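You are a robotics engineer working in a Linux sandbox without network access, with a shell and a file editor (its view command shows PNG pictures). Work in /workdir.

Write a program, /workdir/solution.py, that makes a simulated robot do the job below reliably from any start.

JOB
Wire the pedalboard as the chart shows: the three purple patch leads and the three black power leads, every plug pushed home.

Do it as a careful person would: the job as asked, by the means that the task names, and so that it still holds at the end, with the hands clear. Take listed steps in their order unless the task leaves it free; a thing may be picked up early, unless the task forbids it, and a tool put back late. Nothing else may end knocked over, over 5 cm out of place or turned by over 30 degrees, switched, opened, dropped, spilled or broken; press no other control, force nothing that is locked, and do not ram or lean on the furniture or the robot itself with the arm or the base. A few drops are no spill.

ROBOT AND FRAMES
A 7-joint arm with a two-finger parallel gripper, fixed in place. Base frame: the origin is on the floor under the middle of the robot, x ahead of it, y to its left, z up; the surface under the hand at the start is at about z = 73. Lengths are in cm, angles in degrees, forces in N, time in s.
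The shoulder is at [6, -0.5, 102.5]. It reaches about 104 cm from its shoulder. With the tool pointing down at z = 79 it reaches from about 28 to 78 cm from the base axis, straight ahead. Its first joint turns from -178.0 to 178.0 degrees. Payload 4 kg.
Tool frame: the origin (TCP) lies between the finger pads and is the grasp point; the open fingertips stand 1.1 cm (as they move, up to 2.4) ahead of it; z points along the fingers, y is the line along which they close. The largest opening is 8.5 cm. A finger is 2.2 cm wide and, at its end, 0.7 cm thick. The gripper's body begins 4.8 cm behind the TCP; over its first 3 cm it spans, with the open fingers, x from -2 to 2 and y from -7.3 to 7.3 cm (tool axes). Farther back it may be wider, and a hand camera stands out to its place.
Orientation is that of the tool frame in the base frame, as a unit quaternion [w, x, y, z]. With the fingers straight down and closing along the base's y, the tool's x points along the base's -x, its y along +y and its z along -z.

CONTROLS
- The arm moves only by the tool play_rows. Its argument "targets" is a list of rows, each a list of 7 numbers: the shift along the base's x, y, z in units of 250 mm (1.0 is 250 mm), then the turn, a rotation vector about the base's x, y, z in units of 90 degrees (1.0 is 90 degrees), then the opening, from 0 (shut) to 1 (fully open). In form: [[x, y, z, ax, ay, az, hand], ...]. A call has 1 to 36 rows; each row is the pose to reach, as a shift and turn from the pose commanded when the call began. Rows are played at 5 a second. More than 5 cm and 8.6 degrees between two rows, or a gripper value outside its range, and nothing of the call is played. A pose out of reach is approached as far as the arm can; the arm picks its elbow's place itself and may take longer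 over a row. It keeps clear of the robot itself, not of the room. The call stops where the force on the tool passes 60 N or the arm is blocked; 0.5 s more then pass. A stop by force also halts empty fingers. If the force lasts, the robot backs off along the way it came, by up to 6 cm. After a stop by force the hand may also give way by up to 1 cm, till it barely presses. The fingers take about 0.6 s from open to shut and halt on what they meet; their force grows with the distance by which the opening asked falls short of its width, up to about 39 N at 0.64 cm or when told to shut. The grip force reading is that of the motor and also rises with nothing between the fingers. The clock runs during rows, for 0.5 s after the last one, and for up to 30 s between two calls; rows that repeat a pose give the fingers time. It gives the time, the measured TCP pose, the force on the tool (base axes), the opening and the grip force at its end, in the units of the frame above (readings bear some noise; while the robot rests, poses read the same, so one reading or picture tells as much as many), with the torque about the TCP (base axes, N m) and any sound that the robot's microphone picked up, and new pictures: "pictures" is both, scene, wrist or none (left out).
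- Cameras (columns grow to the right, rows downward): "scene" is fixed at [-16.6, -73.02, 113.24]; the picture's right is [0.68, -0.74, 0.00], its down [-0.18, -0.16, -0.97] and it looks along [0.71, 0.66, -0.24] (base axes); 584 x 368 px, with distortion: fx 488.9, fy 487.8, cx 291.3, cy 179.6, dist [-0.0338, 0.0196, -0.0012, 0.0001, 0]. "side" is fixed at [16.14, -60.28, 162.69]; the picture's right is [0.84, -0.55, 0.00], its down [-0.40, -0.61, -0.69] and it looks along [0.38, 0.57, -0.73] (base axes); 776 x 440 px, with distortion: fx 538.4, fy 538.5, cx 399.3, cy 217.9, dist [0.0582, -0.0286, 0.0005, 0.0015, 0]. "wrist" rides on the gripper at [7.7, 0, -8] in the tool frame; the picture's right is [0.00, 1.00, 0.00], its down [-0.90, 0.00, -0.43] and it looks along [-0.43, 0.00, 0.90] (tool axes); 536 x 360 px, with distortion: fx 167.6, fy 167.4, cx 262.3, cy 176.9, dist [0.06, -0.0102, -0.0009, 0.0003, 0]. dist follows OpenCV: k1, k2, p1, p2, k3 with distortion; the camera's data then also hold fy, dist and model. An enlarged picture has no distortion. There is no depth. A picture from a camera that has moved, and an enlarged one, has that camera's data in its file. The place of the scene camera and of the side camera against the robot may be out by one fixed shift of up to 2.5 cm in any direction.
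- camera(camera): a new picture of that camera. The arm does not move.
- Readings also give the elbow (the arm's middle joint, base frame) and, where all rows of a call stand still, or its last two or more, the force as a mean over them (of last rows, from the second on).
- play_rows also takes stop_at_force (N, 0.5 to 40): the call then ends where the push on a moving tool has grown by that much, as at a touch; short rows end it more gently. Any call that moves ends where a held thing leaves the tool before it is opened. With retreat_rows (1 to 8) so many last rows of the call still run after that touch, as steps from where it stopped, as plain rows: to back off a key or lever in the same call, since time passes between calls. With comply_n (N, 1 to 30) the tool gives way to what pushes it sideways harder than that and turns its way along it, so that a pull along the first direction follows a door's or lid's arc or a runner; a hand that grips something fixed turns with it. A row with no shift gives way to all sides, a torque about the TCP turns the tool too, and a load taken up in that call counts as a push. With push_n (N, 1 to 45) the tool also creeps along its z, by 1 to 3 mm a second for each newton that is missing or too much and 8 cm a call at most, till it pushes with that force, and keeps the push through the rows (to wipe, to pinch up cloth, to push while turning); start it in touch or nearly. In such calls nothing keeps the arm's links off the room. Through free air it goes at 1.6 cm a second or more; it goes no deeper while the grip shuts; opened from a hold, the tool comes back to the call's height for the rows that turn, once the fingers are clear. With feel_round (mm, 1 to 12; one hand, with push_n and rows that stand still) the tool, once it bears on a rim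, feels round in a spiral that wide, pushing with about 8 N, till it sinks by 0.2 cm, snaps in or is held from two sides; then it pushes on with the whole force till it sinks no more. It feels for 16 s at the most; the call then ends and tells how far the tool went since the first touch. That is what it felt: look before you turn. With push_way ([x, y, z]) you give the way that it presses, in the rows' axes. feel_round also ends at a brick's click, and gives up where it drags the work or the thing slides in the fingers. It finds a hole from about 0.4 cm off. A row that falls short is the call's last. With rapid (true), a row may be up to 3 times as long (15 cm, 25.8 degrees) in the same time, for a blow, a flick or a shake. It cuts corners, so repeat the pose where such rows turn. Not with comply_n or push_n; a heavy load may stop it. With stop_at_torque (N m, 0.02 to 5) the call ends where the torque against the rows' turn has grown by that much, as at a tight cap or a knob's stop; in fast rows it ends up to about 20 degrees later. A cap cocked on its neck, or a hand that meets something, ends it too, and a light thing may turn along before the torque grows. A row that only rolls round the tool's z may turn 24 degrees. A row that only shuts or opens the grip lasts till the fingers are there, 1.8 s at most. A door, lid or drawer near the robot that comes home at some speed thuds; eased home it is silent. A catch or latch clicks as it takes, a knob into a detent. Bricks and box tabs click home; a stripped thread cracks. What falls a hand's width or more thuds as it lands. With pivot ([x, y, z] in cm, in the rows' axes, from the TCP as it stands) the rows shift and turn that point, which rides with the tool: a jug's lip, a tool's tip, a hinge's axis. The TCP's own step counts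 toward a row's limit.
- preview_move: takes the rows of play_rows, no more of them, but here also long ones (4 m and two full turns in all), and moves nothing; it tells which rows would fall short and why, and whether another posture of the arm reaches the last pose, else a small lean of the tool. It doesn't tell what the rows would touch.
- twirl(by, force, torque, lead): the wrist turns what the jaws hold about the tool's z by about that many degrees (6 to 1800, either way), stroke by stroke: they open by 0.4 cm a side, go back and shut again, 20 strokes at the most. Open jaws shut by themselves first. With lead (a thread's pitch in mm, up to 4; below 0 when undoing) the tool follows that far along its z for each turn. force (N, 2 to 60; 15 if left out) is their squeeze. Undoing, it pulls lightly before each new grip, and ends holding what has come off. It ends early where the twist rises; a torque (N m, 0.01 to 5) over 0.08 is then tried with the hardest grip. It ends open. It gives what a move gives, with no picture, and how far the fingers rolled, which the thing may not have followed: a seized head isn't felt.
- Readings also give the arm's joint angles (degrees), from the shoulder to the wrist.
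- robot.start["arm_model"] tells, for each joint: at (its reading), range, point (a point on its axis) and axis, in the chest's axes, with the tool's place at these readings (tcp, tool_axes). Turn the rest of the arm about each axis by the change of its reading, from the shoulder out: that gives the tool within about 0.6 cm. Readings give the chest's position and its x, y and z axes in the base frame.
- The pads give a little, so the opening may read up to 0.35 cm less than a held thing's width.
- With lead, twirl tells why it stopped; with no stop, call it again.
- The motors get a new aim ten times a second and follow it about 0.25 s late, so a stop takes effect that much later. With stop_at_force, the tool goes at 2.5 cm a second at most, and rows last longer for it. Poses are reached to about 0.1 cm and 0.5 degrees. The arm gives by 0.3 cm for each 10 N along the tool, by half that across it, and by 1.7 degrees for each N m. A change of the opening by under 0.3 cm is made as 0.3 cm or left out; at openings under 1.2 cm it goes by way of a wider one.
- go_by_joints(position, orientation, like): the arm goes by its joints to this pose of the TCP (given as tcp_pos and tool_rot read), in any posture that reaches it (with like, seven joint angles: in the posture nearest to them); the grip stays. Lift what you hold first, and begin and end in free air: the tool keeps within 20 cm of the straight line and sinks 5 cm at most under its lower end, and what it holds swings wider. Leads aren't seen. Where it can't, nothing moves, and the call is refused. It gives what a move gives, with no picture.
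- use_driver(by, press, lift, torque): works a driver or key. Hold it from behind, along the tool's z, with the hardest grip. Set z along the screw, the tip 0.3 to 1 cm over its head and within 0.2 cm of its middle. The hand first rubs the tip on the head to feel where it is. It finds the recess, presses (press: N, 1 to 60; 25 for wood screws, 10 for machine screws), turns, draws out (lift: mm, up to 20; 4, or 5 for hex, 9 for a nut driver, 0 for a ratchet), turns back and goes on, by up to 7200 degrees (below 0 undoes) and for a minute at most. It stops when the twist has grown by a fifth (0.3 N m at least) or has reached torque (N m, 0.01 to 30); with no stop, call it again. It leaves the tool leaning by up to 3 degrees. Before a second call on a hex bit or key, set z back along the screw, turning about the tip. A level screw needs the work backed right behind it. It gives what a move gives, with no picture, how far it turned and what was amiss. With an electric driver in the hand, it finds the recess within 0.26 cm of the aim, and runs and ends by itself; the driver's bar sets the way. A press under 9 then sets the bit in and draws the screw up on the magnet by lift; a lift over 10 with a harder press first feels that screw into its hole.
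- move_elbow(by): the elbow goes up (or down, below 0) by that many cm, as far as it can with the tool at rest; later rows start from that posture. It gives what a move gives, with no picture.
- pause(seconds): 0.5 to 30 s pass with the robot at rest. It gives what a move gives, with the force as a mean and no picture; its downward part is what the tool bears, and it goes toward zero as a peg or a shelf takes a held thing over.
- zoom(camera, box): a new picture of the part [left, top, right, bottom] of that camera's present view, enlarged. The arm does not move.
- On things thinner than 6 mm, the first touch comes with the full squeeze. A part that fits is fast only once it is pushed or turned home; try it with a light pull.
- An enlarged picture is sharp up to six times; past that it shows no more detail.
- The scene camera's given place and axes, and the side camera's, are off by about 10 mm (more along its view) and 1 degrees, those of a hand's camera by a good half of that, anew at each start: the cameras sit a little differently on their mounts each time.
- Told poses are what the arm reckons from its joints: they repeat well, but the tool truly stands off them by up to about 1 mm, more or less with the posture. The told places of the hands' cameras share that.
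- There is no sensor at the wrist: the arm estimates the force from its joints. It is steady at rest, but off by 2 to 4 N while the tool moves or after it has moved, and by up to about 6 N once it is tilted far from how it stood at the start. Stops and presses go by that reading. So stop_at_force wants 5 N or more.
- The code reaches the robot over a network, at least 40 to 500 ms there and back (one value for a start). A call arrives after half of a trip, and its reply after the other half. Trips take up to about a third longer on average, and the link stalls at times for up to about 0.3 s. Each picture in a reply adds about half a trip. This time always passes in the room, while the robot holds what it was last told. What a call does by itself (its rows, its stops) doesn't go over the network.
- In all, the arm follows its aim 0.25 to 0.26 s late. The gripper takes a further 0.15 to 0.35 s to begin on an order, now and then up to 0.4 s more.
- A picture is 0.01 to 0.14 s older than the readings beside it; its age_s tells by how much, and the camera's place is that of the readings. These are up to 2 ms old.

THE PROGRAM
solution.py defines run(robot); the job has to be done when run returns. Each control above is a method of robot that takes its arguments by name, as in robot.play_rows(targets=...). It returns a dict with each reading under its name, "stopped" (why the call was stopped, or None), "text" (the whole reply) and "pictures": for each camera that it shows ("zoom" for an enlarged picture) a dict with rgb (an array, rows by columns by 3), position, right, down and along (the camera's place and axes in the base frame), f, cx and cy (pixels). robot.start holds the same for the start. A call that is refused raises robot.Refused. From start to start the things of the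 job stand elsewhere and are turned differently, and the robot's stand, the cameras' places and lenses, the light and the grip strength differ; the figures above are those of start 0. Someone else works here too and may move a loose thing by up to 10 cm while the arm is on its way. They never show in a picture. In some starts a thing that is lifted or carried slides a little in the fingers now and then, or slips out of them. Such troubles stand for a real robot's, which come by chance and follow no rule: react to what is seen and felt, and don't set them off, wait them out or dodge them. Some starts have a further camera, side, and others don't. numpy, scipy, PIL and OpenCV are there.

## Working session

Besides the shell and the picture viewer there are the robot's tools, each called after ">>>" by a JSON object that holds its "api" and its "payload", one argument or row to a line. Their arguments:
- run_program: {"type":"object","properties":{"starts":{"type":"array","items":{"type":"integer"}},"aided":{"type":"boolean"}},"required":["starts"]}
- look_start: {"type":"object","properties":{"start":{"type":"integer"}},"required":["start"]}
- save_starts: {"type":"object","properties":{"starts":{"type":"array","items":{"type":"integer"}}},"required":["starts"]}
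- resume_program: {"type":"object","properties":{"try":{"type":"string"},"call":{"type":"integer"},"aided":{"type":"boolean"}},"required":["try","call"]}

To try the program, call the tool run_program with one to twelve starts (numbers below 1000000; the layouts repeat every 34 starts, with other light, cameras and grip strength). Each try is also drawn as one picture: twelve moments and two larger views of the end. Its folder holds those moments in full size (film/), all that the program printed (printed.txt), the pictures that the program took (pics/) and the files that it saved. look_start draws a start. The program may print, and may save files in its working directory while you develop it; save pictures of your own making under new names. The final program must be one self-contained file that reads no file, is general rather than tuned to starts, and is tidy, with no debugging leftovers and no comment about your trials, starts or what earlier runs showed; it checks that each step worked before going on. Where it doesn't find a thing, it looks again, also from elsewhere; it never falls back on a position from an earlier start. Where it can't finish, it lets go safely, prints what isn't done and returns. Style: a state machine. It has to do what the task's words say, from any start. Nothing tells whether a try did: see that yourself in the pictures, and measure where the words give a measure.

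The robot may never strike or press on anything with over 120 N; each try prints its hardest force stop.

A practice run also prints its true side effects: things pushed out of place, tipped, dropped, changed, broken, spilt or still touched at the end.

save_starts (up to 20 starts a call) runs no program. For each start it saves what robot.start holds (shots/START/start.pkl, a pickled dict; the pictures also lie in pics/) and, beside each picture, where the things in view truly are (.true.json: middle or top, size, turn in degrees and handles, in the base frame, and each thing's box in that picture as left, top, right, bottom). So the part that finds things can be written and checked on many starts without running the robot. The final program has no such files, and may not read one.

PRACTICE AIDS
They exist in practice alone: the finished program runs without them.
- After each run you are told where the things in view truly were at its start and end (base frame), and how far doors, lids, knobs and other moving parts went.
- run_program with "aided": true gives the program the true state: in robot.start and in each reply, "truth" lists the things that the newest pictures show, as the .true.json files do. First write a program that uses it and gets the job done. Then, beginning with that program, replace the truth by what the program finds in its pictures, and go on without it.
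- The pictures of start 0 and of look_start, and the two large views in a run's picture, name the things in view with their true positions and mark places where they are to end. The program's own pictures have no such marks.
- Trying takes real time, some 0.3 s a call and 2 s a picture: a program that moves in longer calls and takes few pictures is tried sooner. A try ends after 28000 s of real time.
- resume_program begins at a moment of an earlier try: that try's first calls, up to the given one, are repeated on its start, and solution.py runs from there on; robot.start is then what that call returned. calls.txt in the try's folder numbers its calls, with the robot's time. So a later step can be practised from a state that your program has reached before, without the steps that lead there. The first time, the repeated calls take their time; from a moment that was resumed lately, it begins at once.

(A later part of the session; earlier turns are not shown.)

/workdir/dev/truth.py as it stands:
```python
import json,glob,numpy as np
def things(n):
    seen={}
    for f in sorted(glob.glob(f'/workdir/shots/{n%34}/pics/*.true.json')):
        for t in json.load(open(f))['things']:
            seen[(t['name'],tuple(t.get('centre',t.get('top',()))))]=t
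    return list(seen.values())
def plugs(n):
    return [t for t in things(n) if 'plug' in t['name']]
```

View /workdir/tmp/show.png

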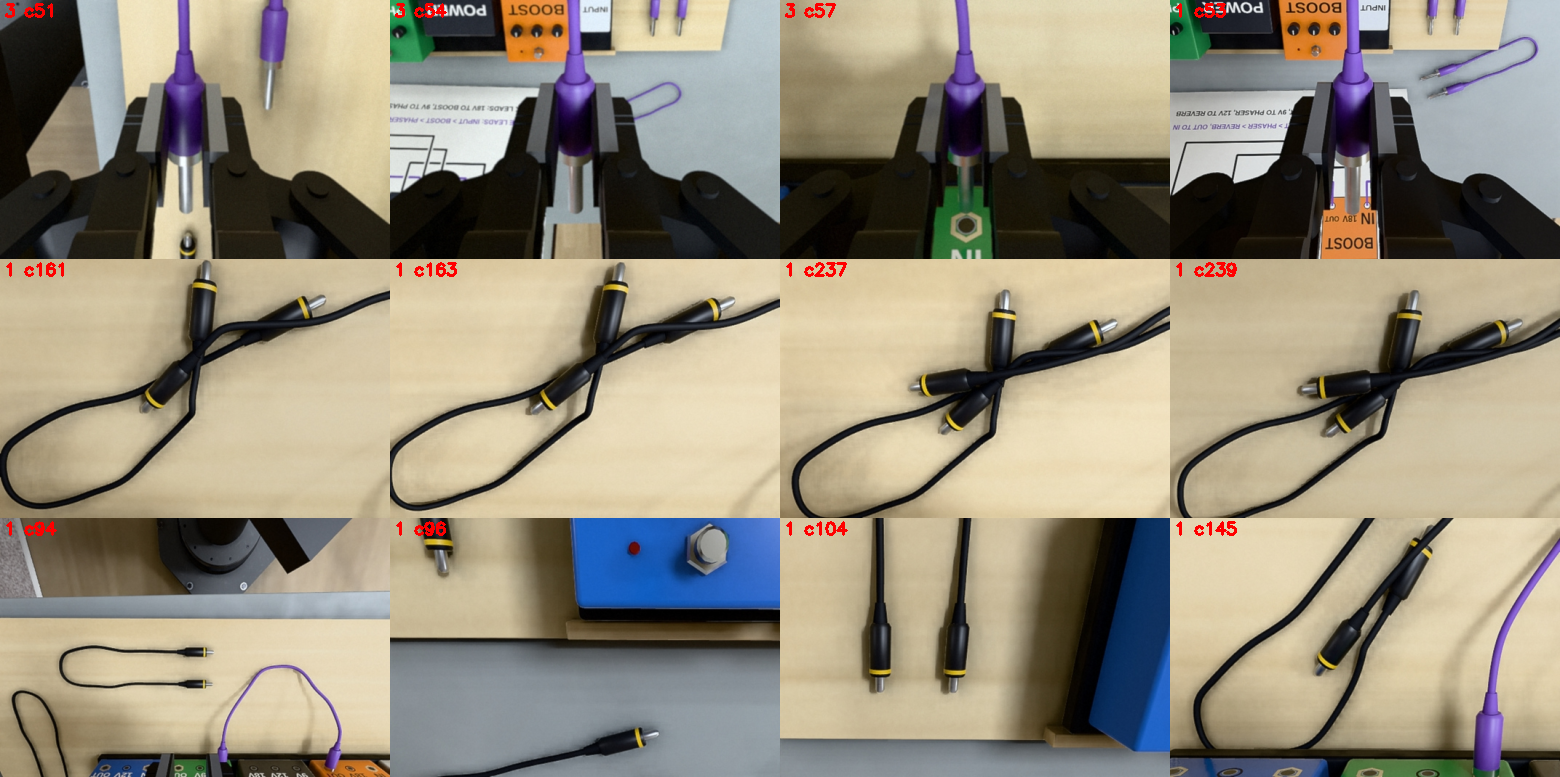

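```bash
cd /workdir && ls && wc -l src/* && cat src/a_head.py src/b_geo.py
```

```text
__pycache__
build.sh
dev
pics
runs
shots
solution.py
src
start0
tmp
   41 src/a_head.py
  272 src/b_geo.py
  186 src/c_plug.py
  138 src/d_arm.py
  128 src/e_bench.py
  465 src/f_job.py
   33 src/z_dev.py
 1263 total
"""Wire the pedalboard: three purple patch leads and three black power leads.

The wrist camera finds the pedal row, its sockets and the loose plugs.  Each lead is lifted by
one plug till it hangs free and is laid down so that its other plug comes to lie on bare board;
then one plug after the other is pushed into its socket until it snaps home.

Lengths are in cm, angles in degrees, forces in N.  "Row" coordinates (u, v, h) start on the bare
board under the middle socket of the power supply: u points into the pedals, v to the left, h up.
"""
import contextlib
import copy
import dataclasses
import functools
import itertools
import math
from dataclasses import dataclass

import cv2
import numpy as np
from scipy.optimize import least_squares
from scipy.spatial.transform import Rotation

# ---------------------------------------------------------------- the things of the job

SOCKETS = {
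    "INPUT OUT": 18.87,
    "BOOST IN": 14.0, "BOOST 18V": 10.9, "BOOST OUT": 7.8,
    "POWER 9V": 3.1, "POWER 12V": 0.0, "POWER 18V": -3.1,
    "PHASER IN": -7.8, "PHASER 9V": -10.9, "PHASER OUT": -14.0,
    "REVERB IN": -18.4, "REVERB 12V": -21.5, "REVERB OUT": -24.6,
}
COLOURED_PEDALS = {"orange": 10.9, "green": -10.9, "blue": -21.5}
PEDAL_WIDTH, PEDAL_DEPTH, PEDAL_TOP = 9.3, 12.0, 6.7
SOCKET_HEIGHT = 4.42
BOARD_THICKNESS = 1.2
TABLE_HEIGHT = 72.9
BOARD_CORNERS = (-19.4, -45.0), (13.6, 40.3)
PEDAL_CORNERS = (-0.6, -26.8), (12.6, 21.8)
KNOB_CORNERS = (5.0, -26.0, 0.0), (11.8, 15.4, 8.7)
CHART_WIDTH, CHART_HEIGHT, CHART_SLOPE = 42.0, 30.0, 0.4

# ---------------------------------------------------------------- geometry

UP = np.array([0.0, 0.0, 1.0])


def turn(axis, degrees):
    return Rotation.from_euler(axis, degrees, degrees=True).as_matrix()


def heading(yaw):
    return np.array([math.cos(math.radians(yaw)), math.sin(math.radians(yaw)), 0.0])


def bearing(vector):
    return math.degrees(math.atan2(vector[1], vector[0]))


def wrap(degrees):
    return (degrees + 180.0) % 360.0 - 180.0


def unit(vector):
    return vector / np.linalg.norm(vector, axis=-1, keepdims=True)


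def ramp(values, zero, one):
    return np.clip((values - zero) / (one - zero), 0.0, 1.0)


def pose_of(position, yaw, lean=0.0, roll=0.0):
    """A pose of the hand: the camera looks toward yaw, lean swings the fingertips that way, roll to the left."""
    return np.array([*position, yaw, lean, roll], float)


def hand_axes(pose):
    """The hand's own axes: ahead (away from the camera), left, and up from the fingertips."""
    return Rotation.from_euler("ZYX", [pose[3], -pose[4], pose[5]], degrees=True).as_matrix()


def from_hand(pose, points):
    return np.asarray(points, float) @ hand_axes(pose).T + pose[:3]


def box_distance(points, low, high):
    return np.maximum(np.subtract(low, points), np.subtract(points, high)).max(-1)


@dataclass
class Frame:
    """A level frame: its origin and the direction of its first axis."""
    origin: np.ndarray
    yaw: float

    def world(self, points):
        return np.asarray(points, float) @ turn("z", self.yaw).T + self.origin

    def local(self, points):
        return (np.asarray(points, float) - self.origin) @ turn("z", self.yaw)


# ---------------------------------------------------------------- pictures

class View:
    """One picture with its camera, corrected by fix (shift and turn in the camera's own axes)."""

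    def __init__(self, picture, fix=np.zeros(6)):
        self.rgb = picture["rgb"]
        told = np.array([picture["right"], picture["down"], picture["along"]], float)
        self.position = np.asarray(picture["position"], float) + fix[:3] @ told
        self.axes = Rotation.from_rotvec(fix[3:], degrees=True).as_matrix().T @ told
        self.focal = np.array([picture["f"], picture.get("fy", picture["f"])], float)
        self.centre = np.array([picture["cx"], picture["cy"]], float)
        self.dist = np.asarray(picture.get("dist", np.zeros(5)), float)

    def in_hand(self, pose):
        """The same view in the axes of a hand at that pose."""
        view = copy.copy(self)
        view.position, view.axes = (self.position - pose[:3]) @ hand_axes(pose), self.axes @ hand_axes(pose)
        return view

    def project(self, points):
        """Pixels of points; far outside the picture for those that the lens cannot see."""
        local = (np.asarray(points, float) - self.position) @ self.axes.T
        flat = local[..., :2] / np.maximum(local[..., 2:], 1e-3)
        x, y = flat[..., 0], flat[..., 1]
        square = x * x + y * y
        if self.dist.any():
            k1, k2, p1, p2, k3 = self.dist
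            gain = 1 + square * (k1 + square * (k2 + square * k3))
            flat = np.stack([x * gain + 2 * p1 * x * y + p2 * (square + 2 * x * x),
                             y * gain + p1 * (square + 2 * y * y) + 2 * p2 * x * y], -1)
        return np.where(square[..., None] < 4.5, flat * self.focal + self.centre, -1e4)

    def rays(self, pixels):
        matrix = np.array([[self.focal[0], 0, self.centre[0]], [0, self.focal[1], self.centre[1]], [0, 0, 1]])
        flat = cv2.undistortPoints(np.asarray(pixels, float).reshape(-1, 1, 2), matrix, self.dist)[:, 0]
        return unit(np.c_[flat, np.ones(len(flat))] @ self.axes)

    def sample(self, image, points):
        """Values of image at a two-dimensional array of points; zero outside the picture."""
        pixels = self.project(points).astype(np.float32)
        return cv2.remap(image, pixels[..., 0], pixels[..., 1], cv2.INTER_LINEAR)


def grid(first, second, third):
    """Points of a plane: two of the arguments are ranges, the other is a number."""
    return np.stack(np.meshgrid(first, second, third, indexing="ij"), -1).squeeze()


def pedal_colours(rgb):
    hue, saturation, value = cv2.split(cv2.cvtColor(rgb.astype(np.float32) / 255, cv2.COLOR_RGB2HSV))
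    lit = ramp(value, 0.1, 0.2)
    bands = {"orange": (26, 20, 0.55), "green": (130, 45, 0.3), "blue": (214, 22, 0.4)}
    return {name: lit * ramp(np.abs(hue - middle), spread, 0.7 * spread) * ramp(saturation, least, least + 0.12)
            for name, (middle, spread, least) in bands.items()}


def peaks(score, least, spacing):
    """Local maxima of score above least, best first, as (row, column) with fractions."""
    tops = (score >= cv2.dilate(score, np.ones((spacing, spacing)))) & (score > least)
    tops[[0, -1]] = tops[:, [0, -1]] = False
    found = []
    for i, j in sorted(zip(*np.nonzero(tops)), key=lambda at: -score[at]):
        shift = [0.5 * (a - b) / (a + b - 2 * score[i, j] - 1e-9)
                 for a, b in ((score[i - 1, j], score[i + 1, j]), (score[i, j - 1], score[i, j + 1]))]
        if all(max(abs(i - a), abs(j - b)) > spacing / 2 for a, b in found):
            found.append((i + shift[0], j + shift[1]))
    return found


def climb(score, start, steps, shrinks=6):
    """The best place near start, by ever smaller steps along the rows of steps."""
    pattern = np.array(list(itertools.product((0, -1, 1), repeat=len(steps)))) @ np.asarray(steps, float)
    for _ in range(60):
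        scores = score(start + pattern)
        best = int(np.argmax(scores))
        start = start + pattern[best]
        if best == 0:
            pattern, shrinks = pattern * 0.55, shrinks - 1
            if shrinks == 0:
                break
    return start, float(scores[best])


# ---------------------------------------------------------------- finding the pedal row

def row_score(view, colours, poses, board_z):
    """How well the coloured pedal tops match the picture at each pose (x, y, yaw): 1 is perfect."""
    half, depth = PEDAL_WIDTH / 2, PEDAL_DEPTH
    inside = grid(np.linspace(0.5, depth - 0.5, 8), np.linspace(0.5 - half, half - 0.5, 7), PEDAL_TOP).reshape(-1, 3)
    around = [(u, v, PEDAL_TOP) for u in np.linspace(1, depth - 1, 6) for v in (-half - 0.7, half + 0.7)]
    around += [(depth + 0.7, v, PEDAL_TOP) for v in np.linspace(1 - half, half - 1, 5)]
    ahead = [(u, v, h) for u, h in ((-0.7, PEDAL_TOP), (-0.7, 1.5)) for v in np.linspace(1 - half, half - 1, 5)]
    model = np.vstack([inside, around, ahead])
    cos, sin = np.cos(np.radians(poses[:, 2:])), np.sin(np.radians(poses[:, 2:]))
    scores = []
    for name, middle in COLOURED_PEDALS.items():
        u, v = model[:, 0], model[:, 1] + middle
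        points = np.stack(np.broadcast_arrays(poses[:, :1] + u * cos - v * sin, poses[:, 1:2] + u * sin + v * cos,
                                              board_z + model[:, 2]), -1)
        values = view.sample(colours[name], points)
        spill = np.hstack([values[:, len(inside):-10], np.minimum(values[:, -10:-5], values[:, -5:])])
        scores.append(values[:, :len(inside)].mean(1) - 0.6 * spill.mean(1))
    return np.mean(scores, 0)


def find_row(view, board_z):
    """The frame of the pedal row by the colours of the pedals' tops, and how well they match."""
    colours = {name: cv2.GaussianBlur(mask, (0, 0), 1.0) for name, mask in pedal_colours(view.rgb).items()}
    plane = grid(np.arange(0.0, 100.0), np.arange(-70.0, 90.0), board_z + PEDAL_TOP)
    green = cv2.blur(view.sample(colours["green"], plane), (9, 9))
    best, best_score = None, 0.0
    for i, j in peaks(green, 0.25, 9)[:4]:
        middle = plane[round(i), round(j)]
        poses = np.array([[*(middle - turn("z", yaw) @ [PEDAL_DEPTH / 2, COLOURED_PEDALS["green"], 0])[:2], yaw]
                          for yaw in np.arange(-90.0, 91.0, 4.0)])
        pose = poses[np.argmax(row_score(view, colours, poses, board_z))]
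        for step in (1.0, 0.5, 0.25, 0.12):
            steps = np.arange(-2, 3) * step
            poses = pose + grid(steps, steps, steps * 2).reshape(-1, 3)
            scores = row_score(view, colours, poses, board_z)
            pose = poses[np.argmax(scores)]
        if scores.max() > best_score:
            best, best_score = Frame(np.array([pose[0], pose[1], board_z]), pose[2]), float(scores.max())
    return best, best_score


def roundness(image, scale):
    """For each pixel, the share of the contrast around it that lies in rings centred on it."""
    image = np.sqrt(image.astype(np.float32) + 4)
    reach = int(0.6 * scale) + 1
    radius = np.hypot(*np.mgrid[-reach:reach + 1, -reach:reach + 1]).astype(np.float32) / scale
    rings = [np.clip(1 - np.abs(radius - r) / 0.05, 0, 1) * (radius <= 0.6) for r in np.arange(0, 0.61, 0.05)]
    disc = sum(rings)

    def mean(values, kernel):
        return cv2.filter2D(values, -1, (kernel / kernel.sum()).astype(np.float32))

    level = mean(image, disc)
    total = (mean(image * image, disc) - level ** 2).sum(2)
    in_rings = sum((mean(image, ring) - level) ** 2 * (ring.sum() / disc.sum()) for ring in rings).sum(2)
    return in_rings / (total + 0.15)


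def spot_sockets(view, row, left, right, slack):
    """Round openings on the pedals' faces between v = left and right, in row coordinates."""
    scale = 30
    heights = SOCKET_HEIGHT + np.arange(-slack - 0.7, slack + 0.7, 1 / scale)
    sides = np.arange(right - slack - 0.7, left + slack + 0.7, 1 / scale)
    face = view.sample(view.rgb, row.world(grid(0.0, sides, heights)))
    spots = [np.array([0.0, sides[0] + i / scale, heights[0] + j / scale])
             for i, j in peaks(roundness(face, scale), 0.62, scale)]
    return [s for s in spots if abs(s[2] - SOCKET_HEIGHT) < slack and right - slack < s[1] < left + slack]


def survey_sockets(pictures, row, fix):
    """Fit the row's place, each socket's place along it and the camera's seat on its mount."""
    nominal = np.array(list(SOCKETS.values()))
    sides, sightings = nominal, []
    for slack in (1.3, 0.5):
        sightings = []
        for picture in pictures:
            view, seen = View(picture, fix), {}
            for spot in spot_sockets(view, row, sides.max(), sides.min(), slack):
                index = int(np.argmin(np.abs(sides - spot[1])))
                if abs(sides[index] - spot[1]) < slack:
                    seen.setdefault(index, row.world(spot))
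            if seen:
                sightings.append((picture, list(seen), view.project(list(seen.values()))))
        if sum(len(indices) for _, indices, _ in sightings) < 12:
            return None

        def unpack(x):
            return x[:6], Frame(np.array([x[6], x[7], row.origin[2]]), x[8]), nominal + x[9:]

        def misfit(x):
            new_fix, new_row, new_sides = unpack(x)
            points = new_row.world([(0.0, v, SOCKET_HEIGHT) for v in new_sides])
            errors = []
            for picture, indices, pixels in sightings:
                view = View(picture, new_fix)
                distance = np.linalg.norm(points[indices] - view.position, axis=1, keepdims=True)
                errors.append(((view.project(points[indices]) - pixels) * distance / view.focal).ravel() / 0.04)
            return np.concatenate([new_fix / 0.5, x[9:] / 0.15, *errors])

        fit = least_squares(misfit, np.r_[fix, row.origin[:2], row.yaw, sides - nominal], loss="soft_l1")
        fix, row, sides = unpack(fit.x)
    error = 0.04 * float(np.median(np.abs(fit.fun[6 + len(nominal):])))
    return fix, row, dict(zip(SOCKETS, sides)), error, sum(len(indices) for _, indices, _ in sightings)



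def find_chart(view, row):
    """The frame at the middle of the chart's foot, by its white edges against the table."""
    white = cv2.GaussianBlur(view.rgb.min(2).astype(np.float32), (0, 0), 1.5)
    half = CHART_WIDTH / 2
    inside, outside = (np.array([(CHART_SLOPE * h, b, h) for h, b in
                                 [(gap, b) for b in np.linspace(2 - half, half - 2, 10)]
                                 + [(h, side * (half - gap)) for h in np.linspace(1, 9, 5) for side in (-1, 1)]])
                       for gap in (0.8, -0.8))

    def score(poses):
        turns = Rotation.from_euler("z", poses[:, 2:], degrees=True).as_matrix().transpose(0, 2, 1)
        feet = np.c_[poses[:, :2], np.full(len(poses), -BOARD_THICKNESS)][:, None]
        bright, dim = (view.sample(white, row.world(points @ turns + feet)) for points in (inside, outside))
        return (np.clip(bright / (dim + 1) - 1, -0.25, 0.25) * (dim > 0)).mean(1) / 0.25

    poses = grid(np.arange(15.0, 36.0), np.arange(-22.0, 18.0), np.arange(-21.0, 22.0, 3.0)).reshape(-1, 3)
    pose, quality = climb(score, poses[np.argmax(score(poses))], np.diag([0.5, 0.5, 1.5]), 2)
    return Frame(row.world([*pose[:2], -BOARD_THICKNESS]), row.yaw + pose[2]) if quality > 0.5 else None
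```

```bash
cd /workdir && cat src/c_plug.py src/d_arm.py
```

```text
# ---------------------------------------------------------------- finding plugs

@dataclass(frozen=True)
class Kind:
    """A kind of plug; places along it are measured from its tip."""
    colour: str
    outline: tuple
    shaft: float
    ring: float | None
    grip: float
    depth: float
    cable: float

    @property
    def radius(self):
        return self.outline[0][1]

    @property
    def length(self):
        return self.outline[3][0]


JACK = Kind("purple", ((3.55, 0.7), (6.1, 0.7), (6.4, 0.4), (7.3, 0.3), (7.31, 0.21)),
            shaft=0.31, ring=None, grip=4.9, depth=3.0, cable=28.0)
POWER = Kind("black", ((0.95, 0.6), (3.55, 0.6), (3.8, 0.34), (4.7, 0.25), (4.71, 0.175)),
             shaft=0.25, ring=1.26, grip=2.7, depth=0.95, cable=34.0)


@dataclass(eq=False)
class Plug:
    """A plug as seen: the point of its axis where it is gripped, and where its tip points."""
    kind: Kind
    point: np.ndarray
    yaw: float
    pitch: float = 0.0
    score: float = 0.0

    @property
    def axis(self):
        return turn("z", self.yaw) @ turn("y", -self.pitch)[:, 0]

    def at(self, place):
        return self.point + self.axis * (self.kind.grip - place)


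def plug_colours(view, distance, blur=0.06):
    """How purple, black, yellow and grey each pixel is, blurred by so many cm at that distance."""
    rgb = cv2.GaussianBlur(view.rgb.astype(np.float32), (0, 0), 0.7)
    red, green, blue = cv2.split(rgb)
    value = rgb.max(2)
    level = np.percentile(value[::4, ::4], 75)
    total = rgb.sum(2) + 0.15 * level
    maps = {"purple": ramp((np.minimum(red, blue) - green) / total, 0.015, 0.1),
            "black": ramp(value / level, 0.58, 0.32),
            "yellow": ramp((green - blue) / total, 0.14, 0.24) * ramp(green / (red + 1), 0.55, 0.68),
            "grey": ramp((value - rgb.min(2)) / total, 0.1, 0.05)}
    sigma = max(0.6, blur * view.focal[0] / distance)
    return {name: cv2.GaussianBlur(image.astype(np.float32), (0, 0), sigma) for name, image in maps.items()}


@functools.cache
def plug_model(kind, part):
    """For each colour, test points (place, sideways, toward the camera, weight) on the front, rear or whole plug."""
    places, radii = np.array(kind.outline).T
    edge = 0.12

    def over(stations, radius=None):
        points = []
        for place in stations:
            r = radius or np.interp(place, places, radii)
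            points += [(place, t, math.sqrt(r * r - t * t)) for t in (0.75 * (edge - r), 0.0, 0.75 * (r - edge))]
        return points

    def beside(stations, gap=edge, radius=None):
        return [(place, side * ((radius or np.interp(place, places, radii)) + gap), 0.0)
                for place in stations for side in (-1, 1)]

    own, end = kind.colour, kind.length
    if kind.ring is None:
        first, shaft = places[0] + edge, np.linspace(0.4, 2.6, 5)
        front = [(own, 1.0, over([first])), (own, -1.0, over([places[0] - edge], radii[0]))]
        extra = [("grey", 0.15, over(shaft, kind.shaft)), ("grey", -0.15, beside(shaft, radius=kind.shaft))]
    else:
        first, extra = kind.ring + 0.3, []
        front = [("yellow", 1.0, over([kind.ring])), ("yellow", -1.0, over([kind.ring - 0.3, first]))]
    step = (radii[3] - radii[4]) / 2
    rear = [(own, 1.0, beside(end - np.array([0.1, 0.2, 0.3]), -step)),
            (own, -1.0, beside(end + np.array([0.15, 0.25, 0.35]), step))]
    body, relief = np.linspace(first, places[1] - edge, 6), np.linspace(places[2] + edge, end - edge, 4)
    whole = [(own, 0.55, over(body) + beside(body, -edge)), (own, -0.55, beside(body)),
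             (own, 0.2, over(relief)), (own, -0.25, beside(relief)), (own, -0.1, beside([end + edge, end + 0.4])),
             (own, -0.1, beside([places[2] + edge], -edge, radii[0])),
             *((colour, 0.3 * weight, points) for colour, weight, points in front), *extra]
    model = {}
    for colour, weight, points in {"front": front, "rear": rear, "whole": whole}[part]:
        model.setdefault(colour, []).extend((*point, weight / len(points)) for point in points)
    return {colour: np.array(points) for colour, points in model.items()}


def plug_score(kind, sights, poses, part="whole"):
    """How well a plug at each pose (x, y, z, yaw, pitch) matches the sights: about 1 is perfect."""
    yaw, pitch = np.radians(poses[:, 3]), np.radians(poses[:, 4])
    axis = np.stack([np.cos(yaw) * np.cos(pitch), np.sin(yaw) * np.cos(pitch), np.sin(pitch)], -1)
    score = np.zeros(len(poses))
    for view, colours in sights:
        sideways = unit(np.cross(axis, view.position - poses[:, :3]))
        axes = np.stack([-axis, sideways, np.cross(sideways, axis)], 1)
        for colour, model in plug_model(kind, part).items():
            points = poses[:, None, :3] + (model[:, :3] - [kind.grip, 0, 0]) @ axes
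            score += view.sample(colours[colour], points) @ model[:, 3]
    return score / len(sights)


def fit_plug(plug, sights, free=False):
    """Refine a plug's pose: lying level at its height, or with height and pitch free as well."""
    steps = np.diag([0.15, 0.15, 0.2, 4.0, 4.0])[[0, 1, 2, 3, 4] if free else [0, 1, 3]]
    pose, score = climb(lambda poses: plug_score(plug.kind, sights, poses),
                        np.r_[plug.point, plug.yaw, plug.pitch], steps)
    return Plug(plug.kind, pose[:3], wrap(pose[3]), pose[4], score)


def shows(plug, sight):
    """Whether the match is good enough to be a plug; a black one must show its yellow ring."""
    view, colours = sight
    if plug.kind.ring is not None:
        ring = plug.at(plug.kind.ring) + plug.kind.radius * UP
        along = view.sample(colours["yellow"], ring + np.linspace(-0.3, 0.3, 7)[None, :, None] * plug.axis)
        if along.max() < 0.15:
            return False
    return plug.score > 0.4


def find_plugs(kind, sight, middle, reach, floor):
    """Plugs within reach of middle, best first; floor gives the height of what bears them, NaN where none can lie."""
    view, colours = sight
    span = np.arange(-reach, reach, 0.15)
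    plane = grid(middle[0] + span, middle[1] + span, 0.0)
    heights = floor(plane)
    plane[..., 2] = np.nan_to_num(heights, nan=TABLE_HEIGHT) + kind.radius
    image = view.sample(colours[kind.colour], plane)
    near = cv2.GaussianBlur(image, (0, 0), 2.5)
    blobs = (near - 0.6 * cv2.GaussianBlur(image, (0, 0), 7.0)) * (near > 0.62) * np.isfinite(heights)
    shifts = grid([-0.5, 0.0, 0.5], [-0.5, 0.0, 0.5], np.arange(0.0, 360.0, 12.0)).reshape(-1, 3)
    found = []
    for i, j in peaks(blobs, 0.25, 7)[:40]:
        poses = np.r_[plane[round(i), round(j)], 0.0, 0.0] + shifts @ np.eye(5)[[0, 1, 3]]
        scores = plug_score(kind, [sight], poses)
        for pose in poses[np.argsort(-scores)[:4]] if scores.max() > 0.2 else []:
            found.append(fit_plug(Plug(kind, pose[:3], pose[3]), [sight]))
    plugs = []
    for plug in sorted(found, key=lambda plug: -plug.score):
        if shows(plug, sight) and all(np.linalg.norm(plug.point - other.point) > 1.2 for other in plugs):
            plugs.append(plug)
    return plugs


def marks_in_hand(held, sight):
    """For the held plug's front band and its rear end: how far ahead and to the left it appears, and how clearly."""
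    known = np.r_[held.point, held.yaw, held.pitch]
    shifts = grid(np.arange(-2.0, 2.0, 0.02), np.arange(-0.2, 0.21, 0.04), 0.0).reshape(-1, 3)
    marks = []
    for part in ("front", "rear"):
        scores = plug_score(held.kind, [sight], known + np.c_[shifts, np.zeros((len(shifts), 2))], part)
        marks.append((*shifts[np.argmax(scores), :2], scores.max()))
    return np.array(marks)


def slipped(held, marks):
    """The held plug, moved in the jaws by the least slide and tilt that explain where its marks appear."""
    kind = held.kind
    clear = marks[:, 2] > 0.45
    spots = [held.at(kind.ring or kind.outline[0][0]) + kind.radius * UP, held.at(kind.length)]
    effects = []
    for spot in spots:
        (ahead, _, up), (arm_ahead, _, arm_up) = spot - CAMERA_SEAT, spot - held.point
        effects.append([1.0, -ahead / up, math.radians(-ahead / up * arm_ahead - arm_up)])
    effects, seen = np.array(effects)[clear], marks[clear, 0]
    if clear.all() and abs(seen[1] - seen[0]) > 0.1 or np.abs(seen).max(initial=0) > 0.2:
        spread = np.diag([0.3, 0.2, 4.0]) ** 2
        change = spread @ effects.T @ np.linalg.solve(effects @ spread @ effects.T + 0.04 ** 2 * np.eye(len(seen)), seen)
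    else:
        change = [seen.mean() if len(seen) else 0.0, 0.0, 0.0]
    sideways = marks[clear, 1].mean() if clear.any() else 0.0
    return Plug(kind, held.point + [change[0], sideways, change[1]], held.yaw, held.pitch + change[2])


# ---------------------------------------------------------------- the arm

FULL_OPENING = 8.5
FINGERTIP = 2.4
CAMERA_SEAT = np.array([-7.7, 0.0, 8.0])
CAMERA_TILT = 25.5
TOOL_IN_HAND = np.diag([-1.0, 1.0, -1.0])


def fingertips(opening):
    return np.array([(x, side * (opening / 2 + y), -FINGERTIP) for x in (-1.1, 1.1) for y in (0, 0.7) for side in (-1, 1)])


def hand_outline(opening):
    """Points on the outside of fingers, body, wrist and camera, in the hand's axes."""
    fingers = [(x * depth, side * (opening / 2 + width), z) for x in (-1, 0, 1) for side in (-1, 1)
               for z, depth, width in ((-1.0, 1.1, 1.3), (1.4, 1.3, 1.8), (3.0, 1.8, 2.6), (4.8, 2.0, 3.1))]
    body = [4.5 * heading(angle) + z * UP for angle in range(0, 360, 45) for z in (8, 13, 19, 26)]
    camera = CAMERA_SEAT + grid([-2.5, 2.5], [-2.5, 2.5], [-1.2, 4.0]).reshape(-1, 3)
    return np.vstack([fingertips(opening), fingers, body, camera])


class Arm:
    """Moves the hand through poses and keeps track of the pose last commanded."""

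    def __init__(self, robot):
        self.robot = robot
        self.opening = FULL_OPENING
        self.aim = np.zeros(6)
        self.sounds = ""
        self.note(robot.start)
        self.aim = self.pose
        model = robot.start["arm_model"]
        joints = np.array(model["point"])
        self.shoulder = np.array(robot.start["chest position"]) + [*joints[0, :2], joints[1, 2]]
        self.upper_arm, self.forearm, self.hand_length = np.linalg.norm(
            np.diff([joints[1], joints[3], joints[5], model["tcp"]], axis=0), axis=1)

    def note(self, reply):
        axes = Rotation.from_quat(np.roll(reply["tool_rot"], -1)).as_matrix() @ TOOL_IN_HAND
        yaw, pitch, roll = Rotation.from_matrix(axes).as_euler("ZYX", degrees=True)
        self.pose = pose_of(reply["tcp_pos"], self.aim[3] + wrap(yaw - self.aim[3]), -pitch, roll)
        self.force = np.array(reply.get("mean force", reply["force"]), float)
        self.joints = reply["joint angles"]
        self.width = reply["grip_width"]
        self.sounds += f" {reply.get('heard') or ''}"

    def azimuth(self, point):
        return bearing(point[:3] - self.shoulder)

    def unwound(self, yaw, point):
        """That yaw, counted the way the last joint gets there."""
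        return self.azimuth(point) + wrap(yaw - self.azimuth(point))

    def reaches(self, pose, spare=0.0):
        down = -hand_axes(pose)[:, 2]
        wrist = pose[:3] - down * self.hand_length - self.shoulder
        distance, span = np.linalg.norm(wrist), self.upper_arm + self.forearm
        if not 0.345 * span < distance < 0.98 * span - spare or not -140 < pose[3] - bearing(wrist) < 168:
            return False
        rise = math.asin(wrist[2] / distance) - math.acos(
            (distance ** 2 + self.forearm ** 2 - self.upper_arm ** 2) / (2 * distance * self.forearm))
        bend = math.degrees(math.acos(down @ (math.cos(rise) * heading(bearing(wrist)) + math.sin(rise) * UP)))
        unbent = math.atan2(down[2], down @ heading(bearing(wrist))) > rise - math.radians(3)
        return bend < 112 - 2 * spare and not unbent

    def within_reach(self, pose):
        """The pose, tilted toward the shoulder as far as is needed to reach it."""
        outward = heading(self.azimuth(pose) - pose[3])
        for tilt in range(60):
            tilted = pose + np.r_[0, 0, 0, 0, tilt * outward[:2]]
            if self.reaches(tilted, spare=3.0):
                return tilted
        return pose

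    def play(self, poses, **options):
        """Play one row for each pose; True if the arm got through all of them."""
        for first in range(0, len(poses), 36):
            part, start = poses[first:first + 36], hand_axes(self.aim)
            turns = Rotation.from_matrix([hand_axes(p) @ start.T for p in part]).as_rotvec(degrees=True)
            rows = [[*map(float, (p[:3] - self.aim[:3]) / 25), *map(float, t / 90), self.opening / FULL_OPENING]
                    for p, t in zip(part, turns)]
            reply = self.robot.play_rows(targets=rows, **options)
            short = bool(reply["stopped"]) or "out of reach" in reply["text"]
            self.aim = part[-1].copy()
            self.note(reply)
            if short:
                self.aim = self.pose
                return False
        return True

    def move(self, *stops, step=4.0, **options):
        """Go through the stops in straight lines, step cm a row at most, starting and ending gently."""
        stops = np.array([self.aim, *stops])
        changes = np.diff(stops, axis=0)
        marks = np.r_[0, np.cumsum(1e-6 + np.maximum(np.linalg.norm(changes[:, :3], axis=1) / step,
                                                     np.abs(changes[:, 3:]).sum(1) / 7.0))]
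        ease = min(4, math.ceil(marks[-1]))
        speeds = np.convolve(np.ones(math.ceil(marks[-1])), np.ones(ease))
        times = np.cumsum(speeds) / speeds.sum() * marks[-1]
        poses = np.array([np.interp(times, marks, values) for values in stops.T]).T
        done = self.play([*poses, poses[-1]], **options)
        self.aim = self.pose
        return done

    def shifted(self, shift):
        return self.aim + np.r_[shift, 0.0, 0.0, 0.0]

    def set_opening(self, opening):
        self.opening = opening
        self.play([self.aim] * 4)

    def take_posture(self, pose):
        """Go to pose with the wrist turned over, where its last joint has room both ways."""
        side = self.azimuth(pose)
        like = [side - 15, 15, -20, 85, -165, -80, pose[3] - side - 15]
        quaternion = np.roll(Rotation.from_matrix(hand_axes(pose) @ TOOL_IN_HAND).as_quat(), 1)
        try:
            reply = self.robot.go_by_joints(position=pose[:3].tolist(), orientation=quaternion.tolist(),
                                            like=[float(angle) for angle in like])
        except self.robot.Refused:
            return False
        self.aim = pose
        self.note(reply)
        self.aim = self.pose
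        return self.joints[5] < 0

    def raise_elbow(self):
        if abs(self.joints[2]) > 35:
            with contextlib.suppress(self.robot.Refused):
                self.note(self.robot.move_elbow(by=10))

    def picture(self, box=None):
        if box is None:
            return self.robot.camera(camera="wrist")["pictures"]["wrist"]
        return self.robot.zoom(camera="wrist", box=[int(round(x)) for x in box])["pictures"]["zoom"]
```

```bash
cd /workdir && cat src/e_bench.py src/z_dev.py dev/lib.py tmp/show.py
```

```text
# ---------------------------------------------------------------- the bench

class Bench:
    """The board with its pedals, the chart, the plugs already home, and where leads lie about."""

    def __init__(self, row):
        self.row = row
        self.sides = dict(SOCKETS)
        self.chart = Frame(row.world([19.0, -4.0, -BOARD_THICKNESS]), row.yaw)
        self.plugged = {}
        (front, right), (back, left) = BOARD_CORNERS
        self.cells = grid(np.arange(front, back, 0.25), np.arange(right, left, 0.25), 0.3)
        self.clutter = np.zeros(self.cells.shape[:2], bool)

    def socket(self, name):
        return self.row.world([0.0, self.sides[name], SOCKET_HEIGHT])

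    def seated(self, kind, name):
        """A plug as it stands when it is home in that socket."""
        return Plug(kind, self.socket(name) + heading(self.row.yaw) * (kind.depth - kind.grip), self.row.yaw)

    def floor(self, points):
        """The height of board or table under points; NaN under the pedals and the chart."""
        local = self.row.local(points)[..., :2]
        heights = self.row.origin[2] - BOARD_THICKNESS * (box_distance(local, *BOARD_CORNERS) > 0)
        chart = box_distance(self.chart.local(points)[..., :2], (0, -CHART_WIDTH / 2), (25, CHART_WIDTH / 2))
        return np.where((box_distance(local, *PEDAL_CORNERS) < 0) | (chart < -1), np.nan, heights)

    def clearance(self, points, plugs=True):
        """How far the nearest of the points stays from pedals, knobs, chart and the plugs in their sockets."""
        local, chart = self.row.local(points), self.chart.local(points)
        chart[..., 0] -= CHART_SLOPE * chart[..., 2]
        half = CHART_WIDTH / 2
        distances = [box_distance(local, (*PEDAL_CORNERS[0], -2), (*PEDAL_CORNERS[1], PEDAL_TOP)),
                     box_distance(local, *KNOB_CORNERS),
                     box_distance(chart, (0, -half, 0), (14, half, CHART_HEIGHT)) - 1.0]
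        for name, kind in self.plugged.items() if plugs else ():
            low, high = ((0, self.sides[name], SOCKET_HEIGHT) + sign * np.array([0, 0.7, 0.7]) for sign in (-1, 1))
            distances.append(box_distance(local, low - [kind.length - kind.depth, 0, 0], high))
        return float(np.min(distances))

    def in_sight(self, point, view):
        """Whether neither pedals nor chart stand between the camera and point."""
        return self.clearance(np.linspace(point + 0.5 * UP, view.position, 60), plugs=False) > 0

    def note_clutter(self, sight):
        view, colours = sight
        points = self.row.world(self.cells)
        seen = view.sample(np.ones(view.rgb.shape[:2], np.float32), points) > 0.99
        self.clutter[seen] = view.sample(np.maximum(colours["purple"], colours["black"]), points)[seen] > 0.5

    def room(self, points):
        """How far each of the points is from any lead seen on the board, from the pedals and from the board's edge."""
        bare = ~self.clutter & (box_distance(self.cells[..., :2], *PEDAL_CORNERS) > 0)
        distance = cv2.distanceTransform(np.pad(bare, 1).astype(np.uint8), cv2.DIST_L2, 3) * 0.25
        index = np.round((self.row.local(points) - self.cells[0, 0])[..., :2] / 0.25).astype(int) + 1
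        index = np.clip(index, 0, np.array(distance.shape) - 1)
        return distance[index[..., 0], index[..., 1]]


# ---------------------------------------------------------------- planning a grasp

@dataclass
class Grasp:
    """How to take a plug; a true grasp holds it square in the jaws, fit to be pushed home."""
    pose: np.ndarray
    opening: float
    held: Plug
    true: bool

    @property
    def hover(self):
        return np.r_[from_hand(self.pose, [0.0, 0.0, 7.0]), self.pose[3:]]


def grasp_styles():
    """Ways to set the jaws on a plug as (skew, lean, roll, shift along it, spare opening), the plainest first."""
    styles = itertools.product([flip + skew for flip in (0, 180) for skew in (0, 20, -20, 35, -35, 48, -48)],
                               (0, 10, -10, 18, -18, 25, -25, 32, -32), (0, 7, -7), (0.0, -1.0, 1.0), (1.7, 0.9))
    return sorted(styles, key=lambda s: abs(wrap(2 * s[0])) / 50 + (abs(s[0]) > 90) * 0.7 + abs(s[1]) / 20
                  + abs(s[2]) / 8 + abs(s[3]) * 0.9 + (s[4] < 1) * 0.3)


def set_jaws(plug, style, arm, bench):
    """The grasp of that style, or None where the arm cannot reach it or the hand would not fit."""
    skew, lean, roll, shift, spare = style
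    kind, slant = plug.kind, math.radians(abs(wrap(2 * skew)) / 2)
    facing = 1 if abs(skew) < 90 else -1
    opening = 2 * kind.radius / math.cos(slant) + 2.2 * math.tan(slant) + spare
    point = plug.at(kind.grip + shift)
    pose = pose_of(point, arm.unwound(plug.yaw + skew, point), facing * plug.pitch + lean, roll)
    tips = from_hand(pose, fingertips(opening))
    floor = bench.floor(tips)
    if np.isnan(floor).any():
        return None
    rise = max(FINGERTIP - 0.7, (floor + 0.04 - tips[:, 2]).max() / hand_axes(pose)[2, 2])
    pose[:3] = from_hand(pose, [0.0, 0.0, rise])
    pads = from_hand(pose, grid([-1.1, 1.1], [-kind.radius, kind.radius], -FINGERTIP))
    held = Plug(kind, np.array([facing * shift, 0.0, -rise]), 90.0 - 90.0 * facing, -facing * lean)
    grasp = Grasp(pose, opening, held, not any(style[:4]) and rise < FINGERTIP - 0.35 and -20 < plug.pitch < 20)
    if pads[..., 2].min(0).max() > point[2] - 0.25 or not arm.reaches(pose) or not arm.reaches(grasp.hover):
        return None
    outline = hand_outline(opening)
    swept = np.vstack([from_hand(pose, outline + height * UP) for height in (0.0, 1.5, 3.0, 5.0, 7.0)])
    return grasp if bench.clearance(swept) > 0.25 else None


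def in_the_way(plug, grasp, sights):
    """The share of the ground that the fingers cross in which other leads lie."""
    sideways = np.linspace(0.0, grasp.opening / 2 + 0.85, 12)
    points = from_hand(grasp.pose, grid(np.linspace(-1.25, 1.25, 11), np.r_[-sideways, sideways], 0.3 - FINGERTIP))
    beside = np.abs((points - plug.point) @ heading(plug.yaw + 90)) > plug.kind.radius + 0.25
    covered = [view.sample(np.maximum(colours["purple"], colours["black"]), points) > 0.6 for view, colours in sights]
    return float(np.all(covered, 0)[beside].mean())


def plan_grasp(plug, sights, arm, bench, skip=0):
    """The plainest grasp with bare ground under the fingers, else the least hindered; skip passes over so many."""
    options = []
    for style in grasp_styles():
        grasp = set_jaws(plug, style, arm, bench)
        if grasp is not None:
            options.append((max(in_the_way(plug, grasp, sights), 0.02), len(options), grasp))
            if sum(share <= 0.02 for share, _, _ in options) > skip or len(options) > 150:
                break
    return sorted(options)[min(skip, len(options) - 1)][2] if options else None




# DEV recorder
import pickle as _pk, builtins as _bi, traceback as _tb
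_LIMIT=1000; _LOG=[]; _TXT=[]
def print(*a):
    _TXT.append('[%d %.0fs] '%(len(_LOG),next((r['time_s'] for _,_,r in _LOG[::-1] if isinstance(r,dict) and 'time_s' in r),0))+' '.join(str(x) for x in a))
class _Rec:
    def __init__(s,r): s._r=r; s.start=r.start; s.Refused=r.Refused; _LOG.append(('start',{},r.start))
    def __getattr__(s,n):
        def call(**k):
            try: rep=getattr(s._r,n)(**k)
            except s.Refused as e:
                _LOG.append((n,k,str(e))); print('REFUSED',n,e); raise
            _LOG.append((n,k,rep))
            if rep.get('time_s',0)>_LIMIT: raise RuntimeError('dev time limit')
            if n=='play_rows' and (rep['stopped'] and 'as much as was asked' not in rep['stopped'] or 'out of reach' in rep['text']):
                print('!!',rep['stopped'],[l for l in rep['text'].split('\n') if 'out of reach' in l],rep['joint angles'])
            if rep.get('heard') and rep['heard']!='snap': print('heard',rep['heard'])
            return rep
        return call
def run(robot):
    r=_Rec(robot); job=None
    try:
        job=Job(r); job.run()
    except Exception: print(_tb.format_exc())
    finally:
        if job is not None and job.bench is not None:
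            _pk.dump(dict(origin=job.row.origin,yaw=job.row.yaw,fix=job.fix,sides=job.bench.sides,chart=(job.bench.chart.origin,job.bench.chart.yaw)),open('state.pkl','wb'))
        for _,_,rep in _LOG:
            if isinstance(rep,dict):
                for p in rep.get('pictures',{}).values(): p['jpg']=cv2.imencode('.jpg',p.pop('rgb')[:,:,::-1],[cv2.IMWRITE_JPEG_QUALITY,97,cv2.IMWRITE_JPEG_SAMPLING_FACTOR,cv2.IMWRITE_JPEG_SAMPLING_FACTOR_444])[1]
        _pk.dump(_LOG,open('log.pkl','wb')); open('notes.txt','w').write('\n'.join(_TXT)+'\n'); _bi.print(_TXT[-1][-300:])
import sys,pickle,time,os
sys.path.insert(0,'/workdir/dev'); sys.path.insert(0,'/workdir/tmp')
import types
M=types.ModuleType('sol'); sys.modules['sol']=M
import glob
exec(compile(''.join(open(f).read() for f in sorted(glob.glob('/workdir/src/[a-y]_*.py'))),'sol','exec'),M.__dict__)
globals().update({k:v for k,v in M.__dict__.items() if not k.startswith('__')})
from show import pics,montage
import truth
np.set_printoptions(precision=2,suppress=True,linewidth=200)
def pose_from(r,near=0):
    axes=Rotation.from_quat(np.roll(r['tool_rot'],-1)).as_matrix()@TOOL_IN_HAND
    y,p,ro=Rotation.from_matrix(axes).as_euler('ZYX',degrees=True)
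    return pose_of(r['tcp_pos'],y,-p,ro)
def load(run):
    run='/workdir/runs/'+run
    L=pickle.load(open(run+'/log.pkl','rb')); S=pickle.load(open(run+'/state.pkl','rb'))
    P=[]; last=L[0][2]
    for i,(n,k,r) in enumerate(L):
        if isinstance(r,dict) and 'tcp_pos' in r: last=r
        if n in('zoom','camera') and isinstance(r,dict):
            p=list(r['pictures'].values())[0]; p['rgb']=cv2.imdecode(p['jpg'],1)[:,:,::-1].copy()
            P.append(dict(i=i,pic=p,box=k.get('box'),pose=pose_from(last),width=last['grip_width'],view=View(p,S['fix'])))
    return L,S,P,Frame(S['origin'],S['yaw'])
import sys,pickle,cv2,numpy as np
# usage: show.py cols width run:idx,idx ... (idx counts pictures in log.pkl)
def pics(run):
    L=pickle.load(open(run+'/log.pkl','rb')); out=[]
    for i,(n,k,r) in enumerate(L):
        if n in('zoom','camera') and isinstance(r,dict):
            p=list(r['pictures'].values())[0]
            if 'rgb' not in p: p['rgb']=cv2.imdecode(p['jpg'],1)[:,:,::-1].copy()
            out.append((i,p,r))
    return out
def montage(ims,cols,w,path='tmp/show.png'):
    h=int(w*max(im.shape[0]/im.shape[1] for _,im in ims)); out=[]
    for lab,im in ims:
        c=np.zeros((h,w,3),np.uint8); k=w/im.shape[1]; im=cv2.resize(im[:,:,::-1],(w,int(im.shape[0]*k)),interpolation=cv2.INTER_AREA if k<1 else cv2.INTER_CUBIC)[:h]
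        c[:im.shape[0]]=im; cv2.putText(c,lab,(4,16),0,0.55,(0,0,255),2); out.append(c)
    while len(out)%cols: out.append(out[0]*0)
    cv2.imwrite(path,np.vstack([np.hstack(out[r:r+cols]) for r in range(0,len(out),cols)]))
if __name__=='__main__':
    cols,w=int(sys.argv[1]),int(sys.argv[2]); ims=[]
    for a in sys.argv[3:]:
        run,idx=a.split(':'); P=pics('runs/'+run)
        for j in idx.split(','):
            lo,_,hi=j.partition('-'); sel=[p for p in P if int(lo)<=p[0]<=int(hi)] if hi else [[p for p in P if p[0]<=int(lo)][-1]]
            ims+=[(f'{run.split("start")[1]} c{p[0]}',p[1]['rgb']) for p in sel]
    montage(ims,cols,w)
```

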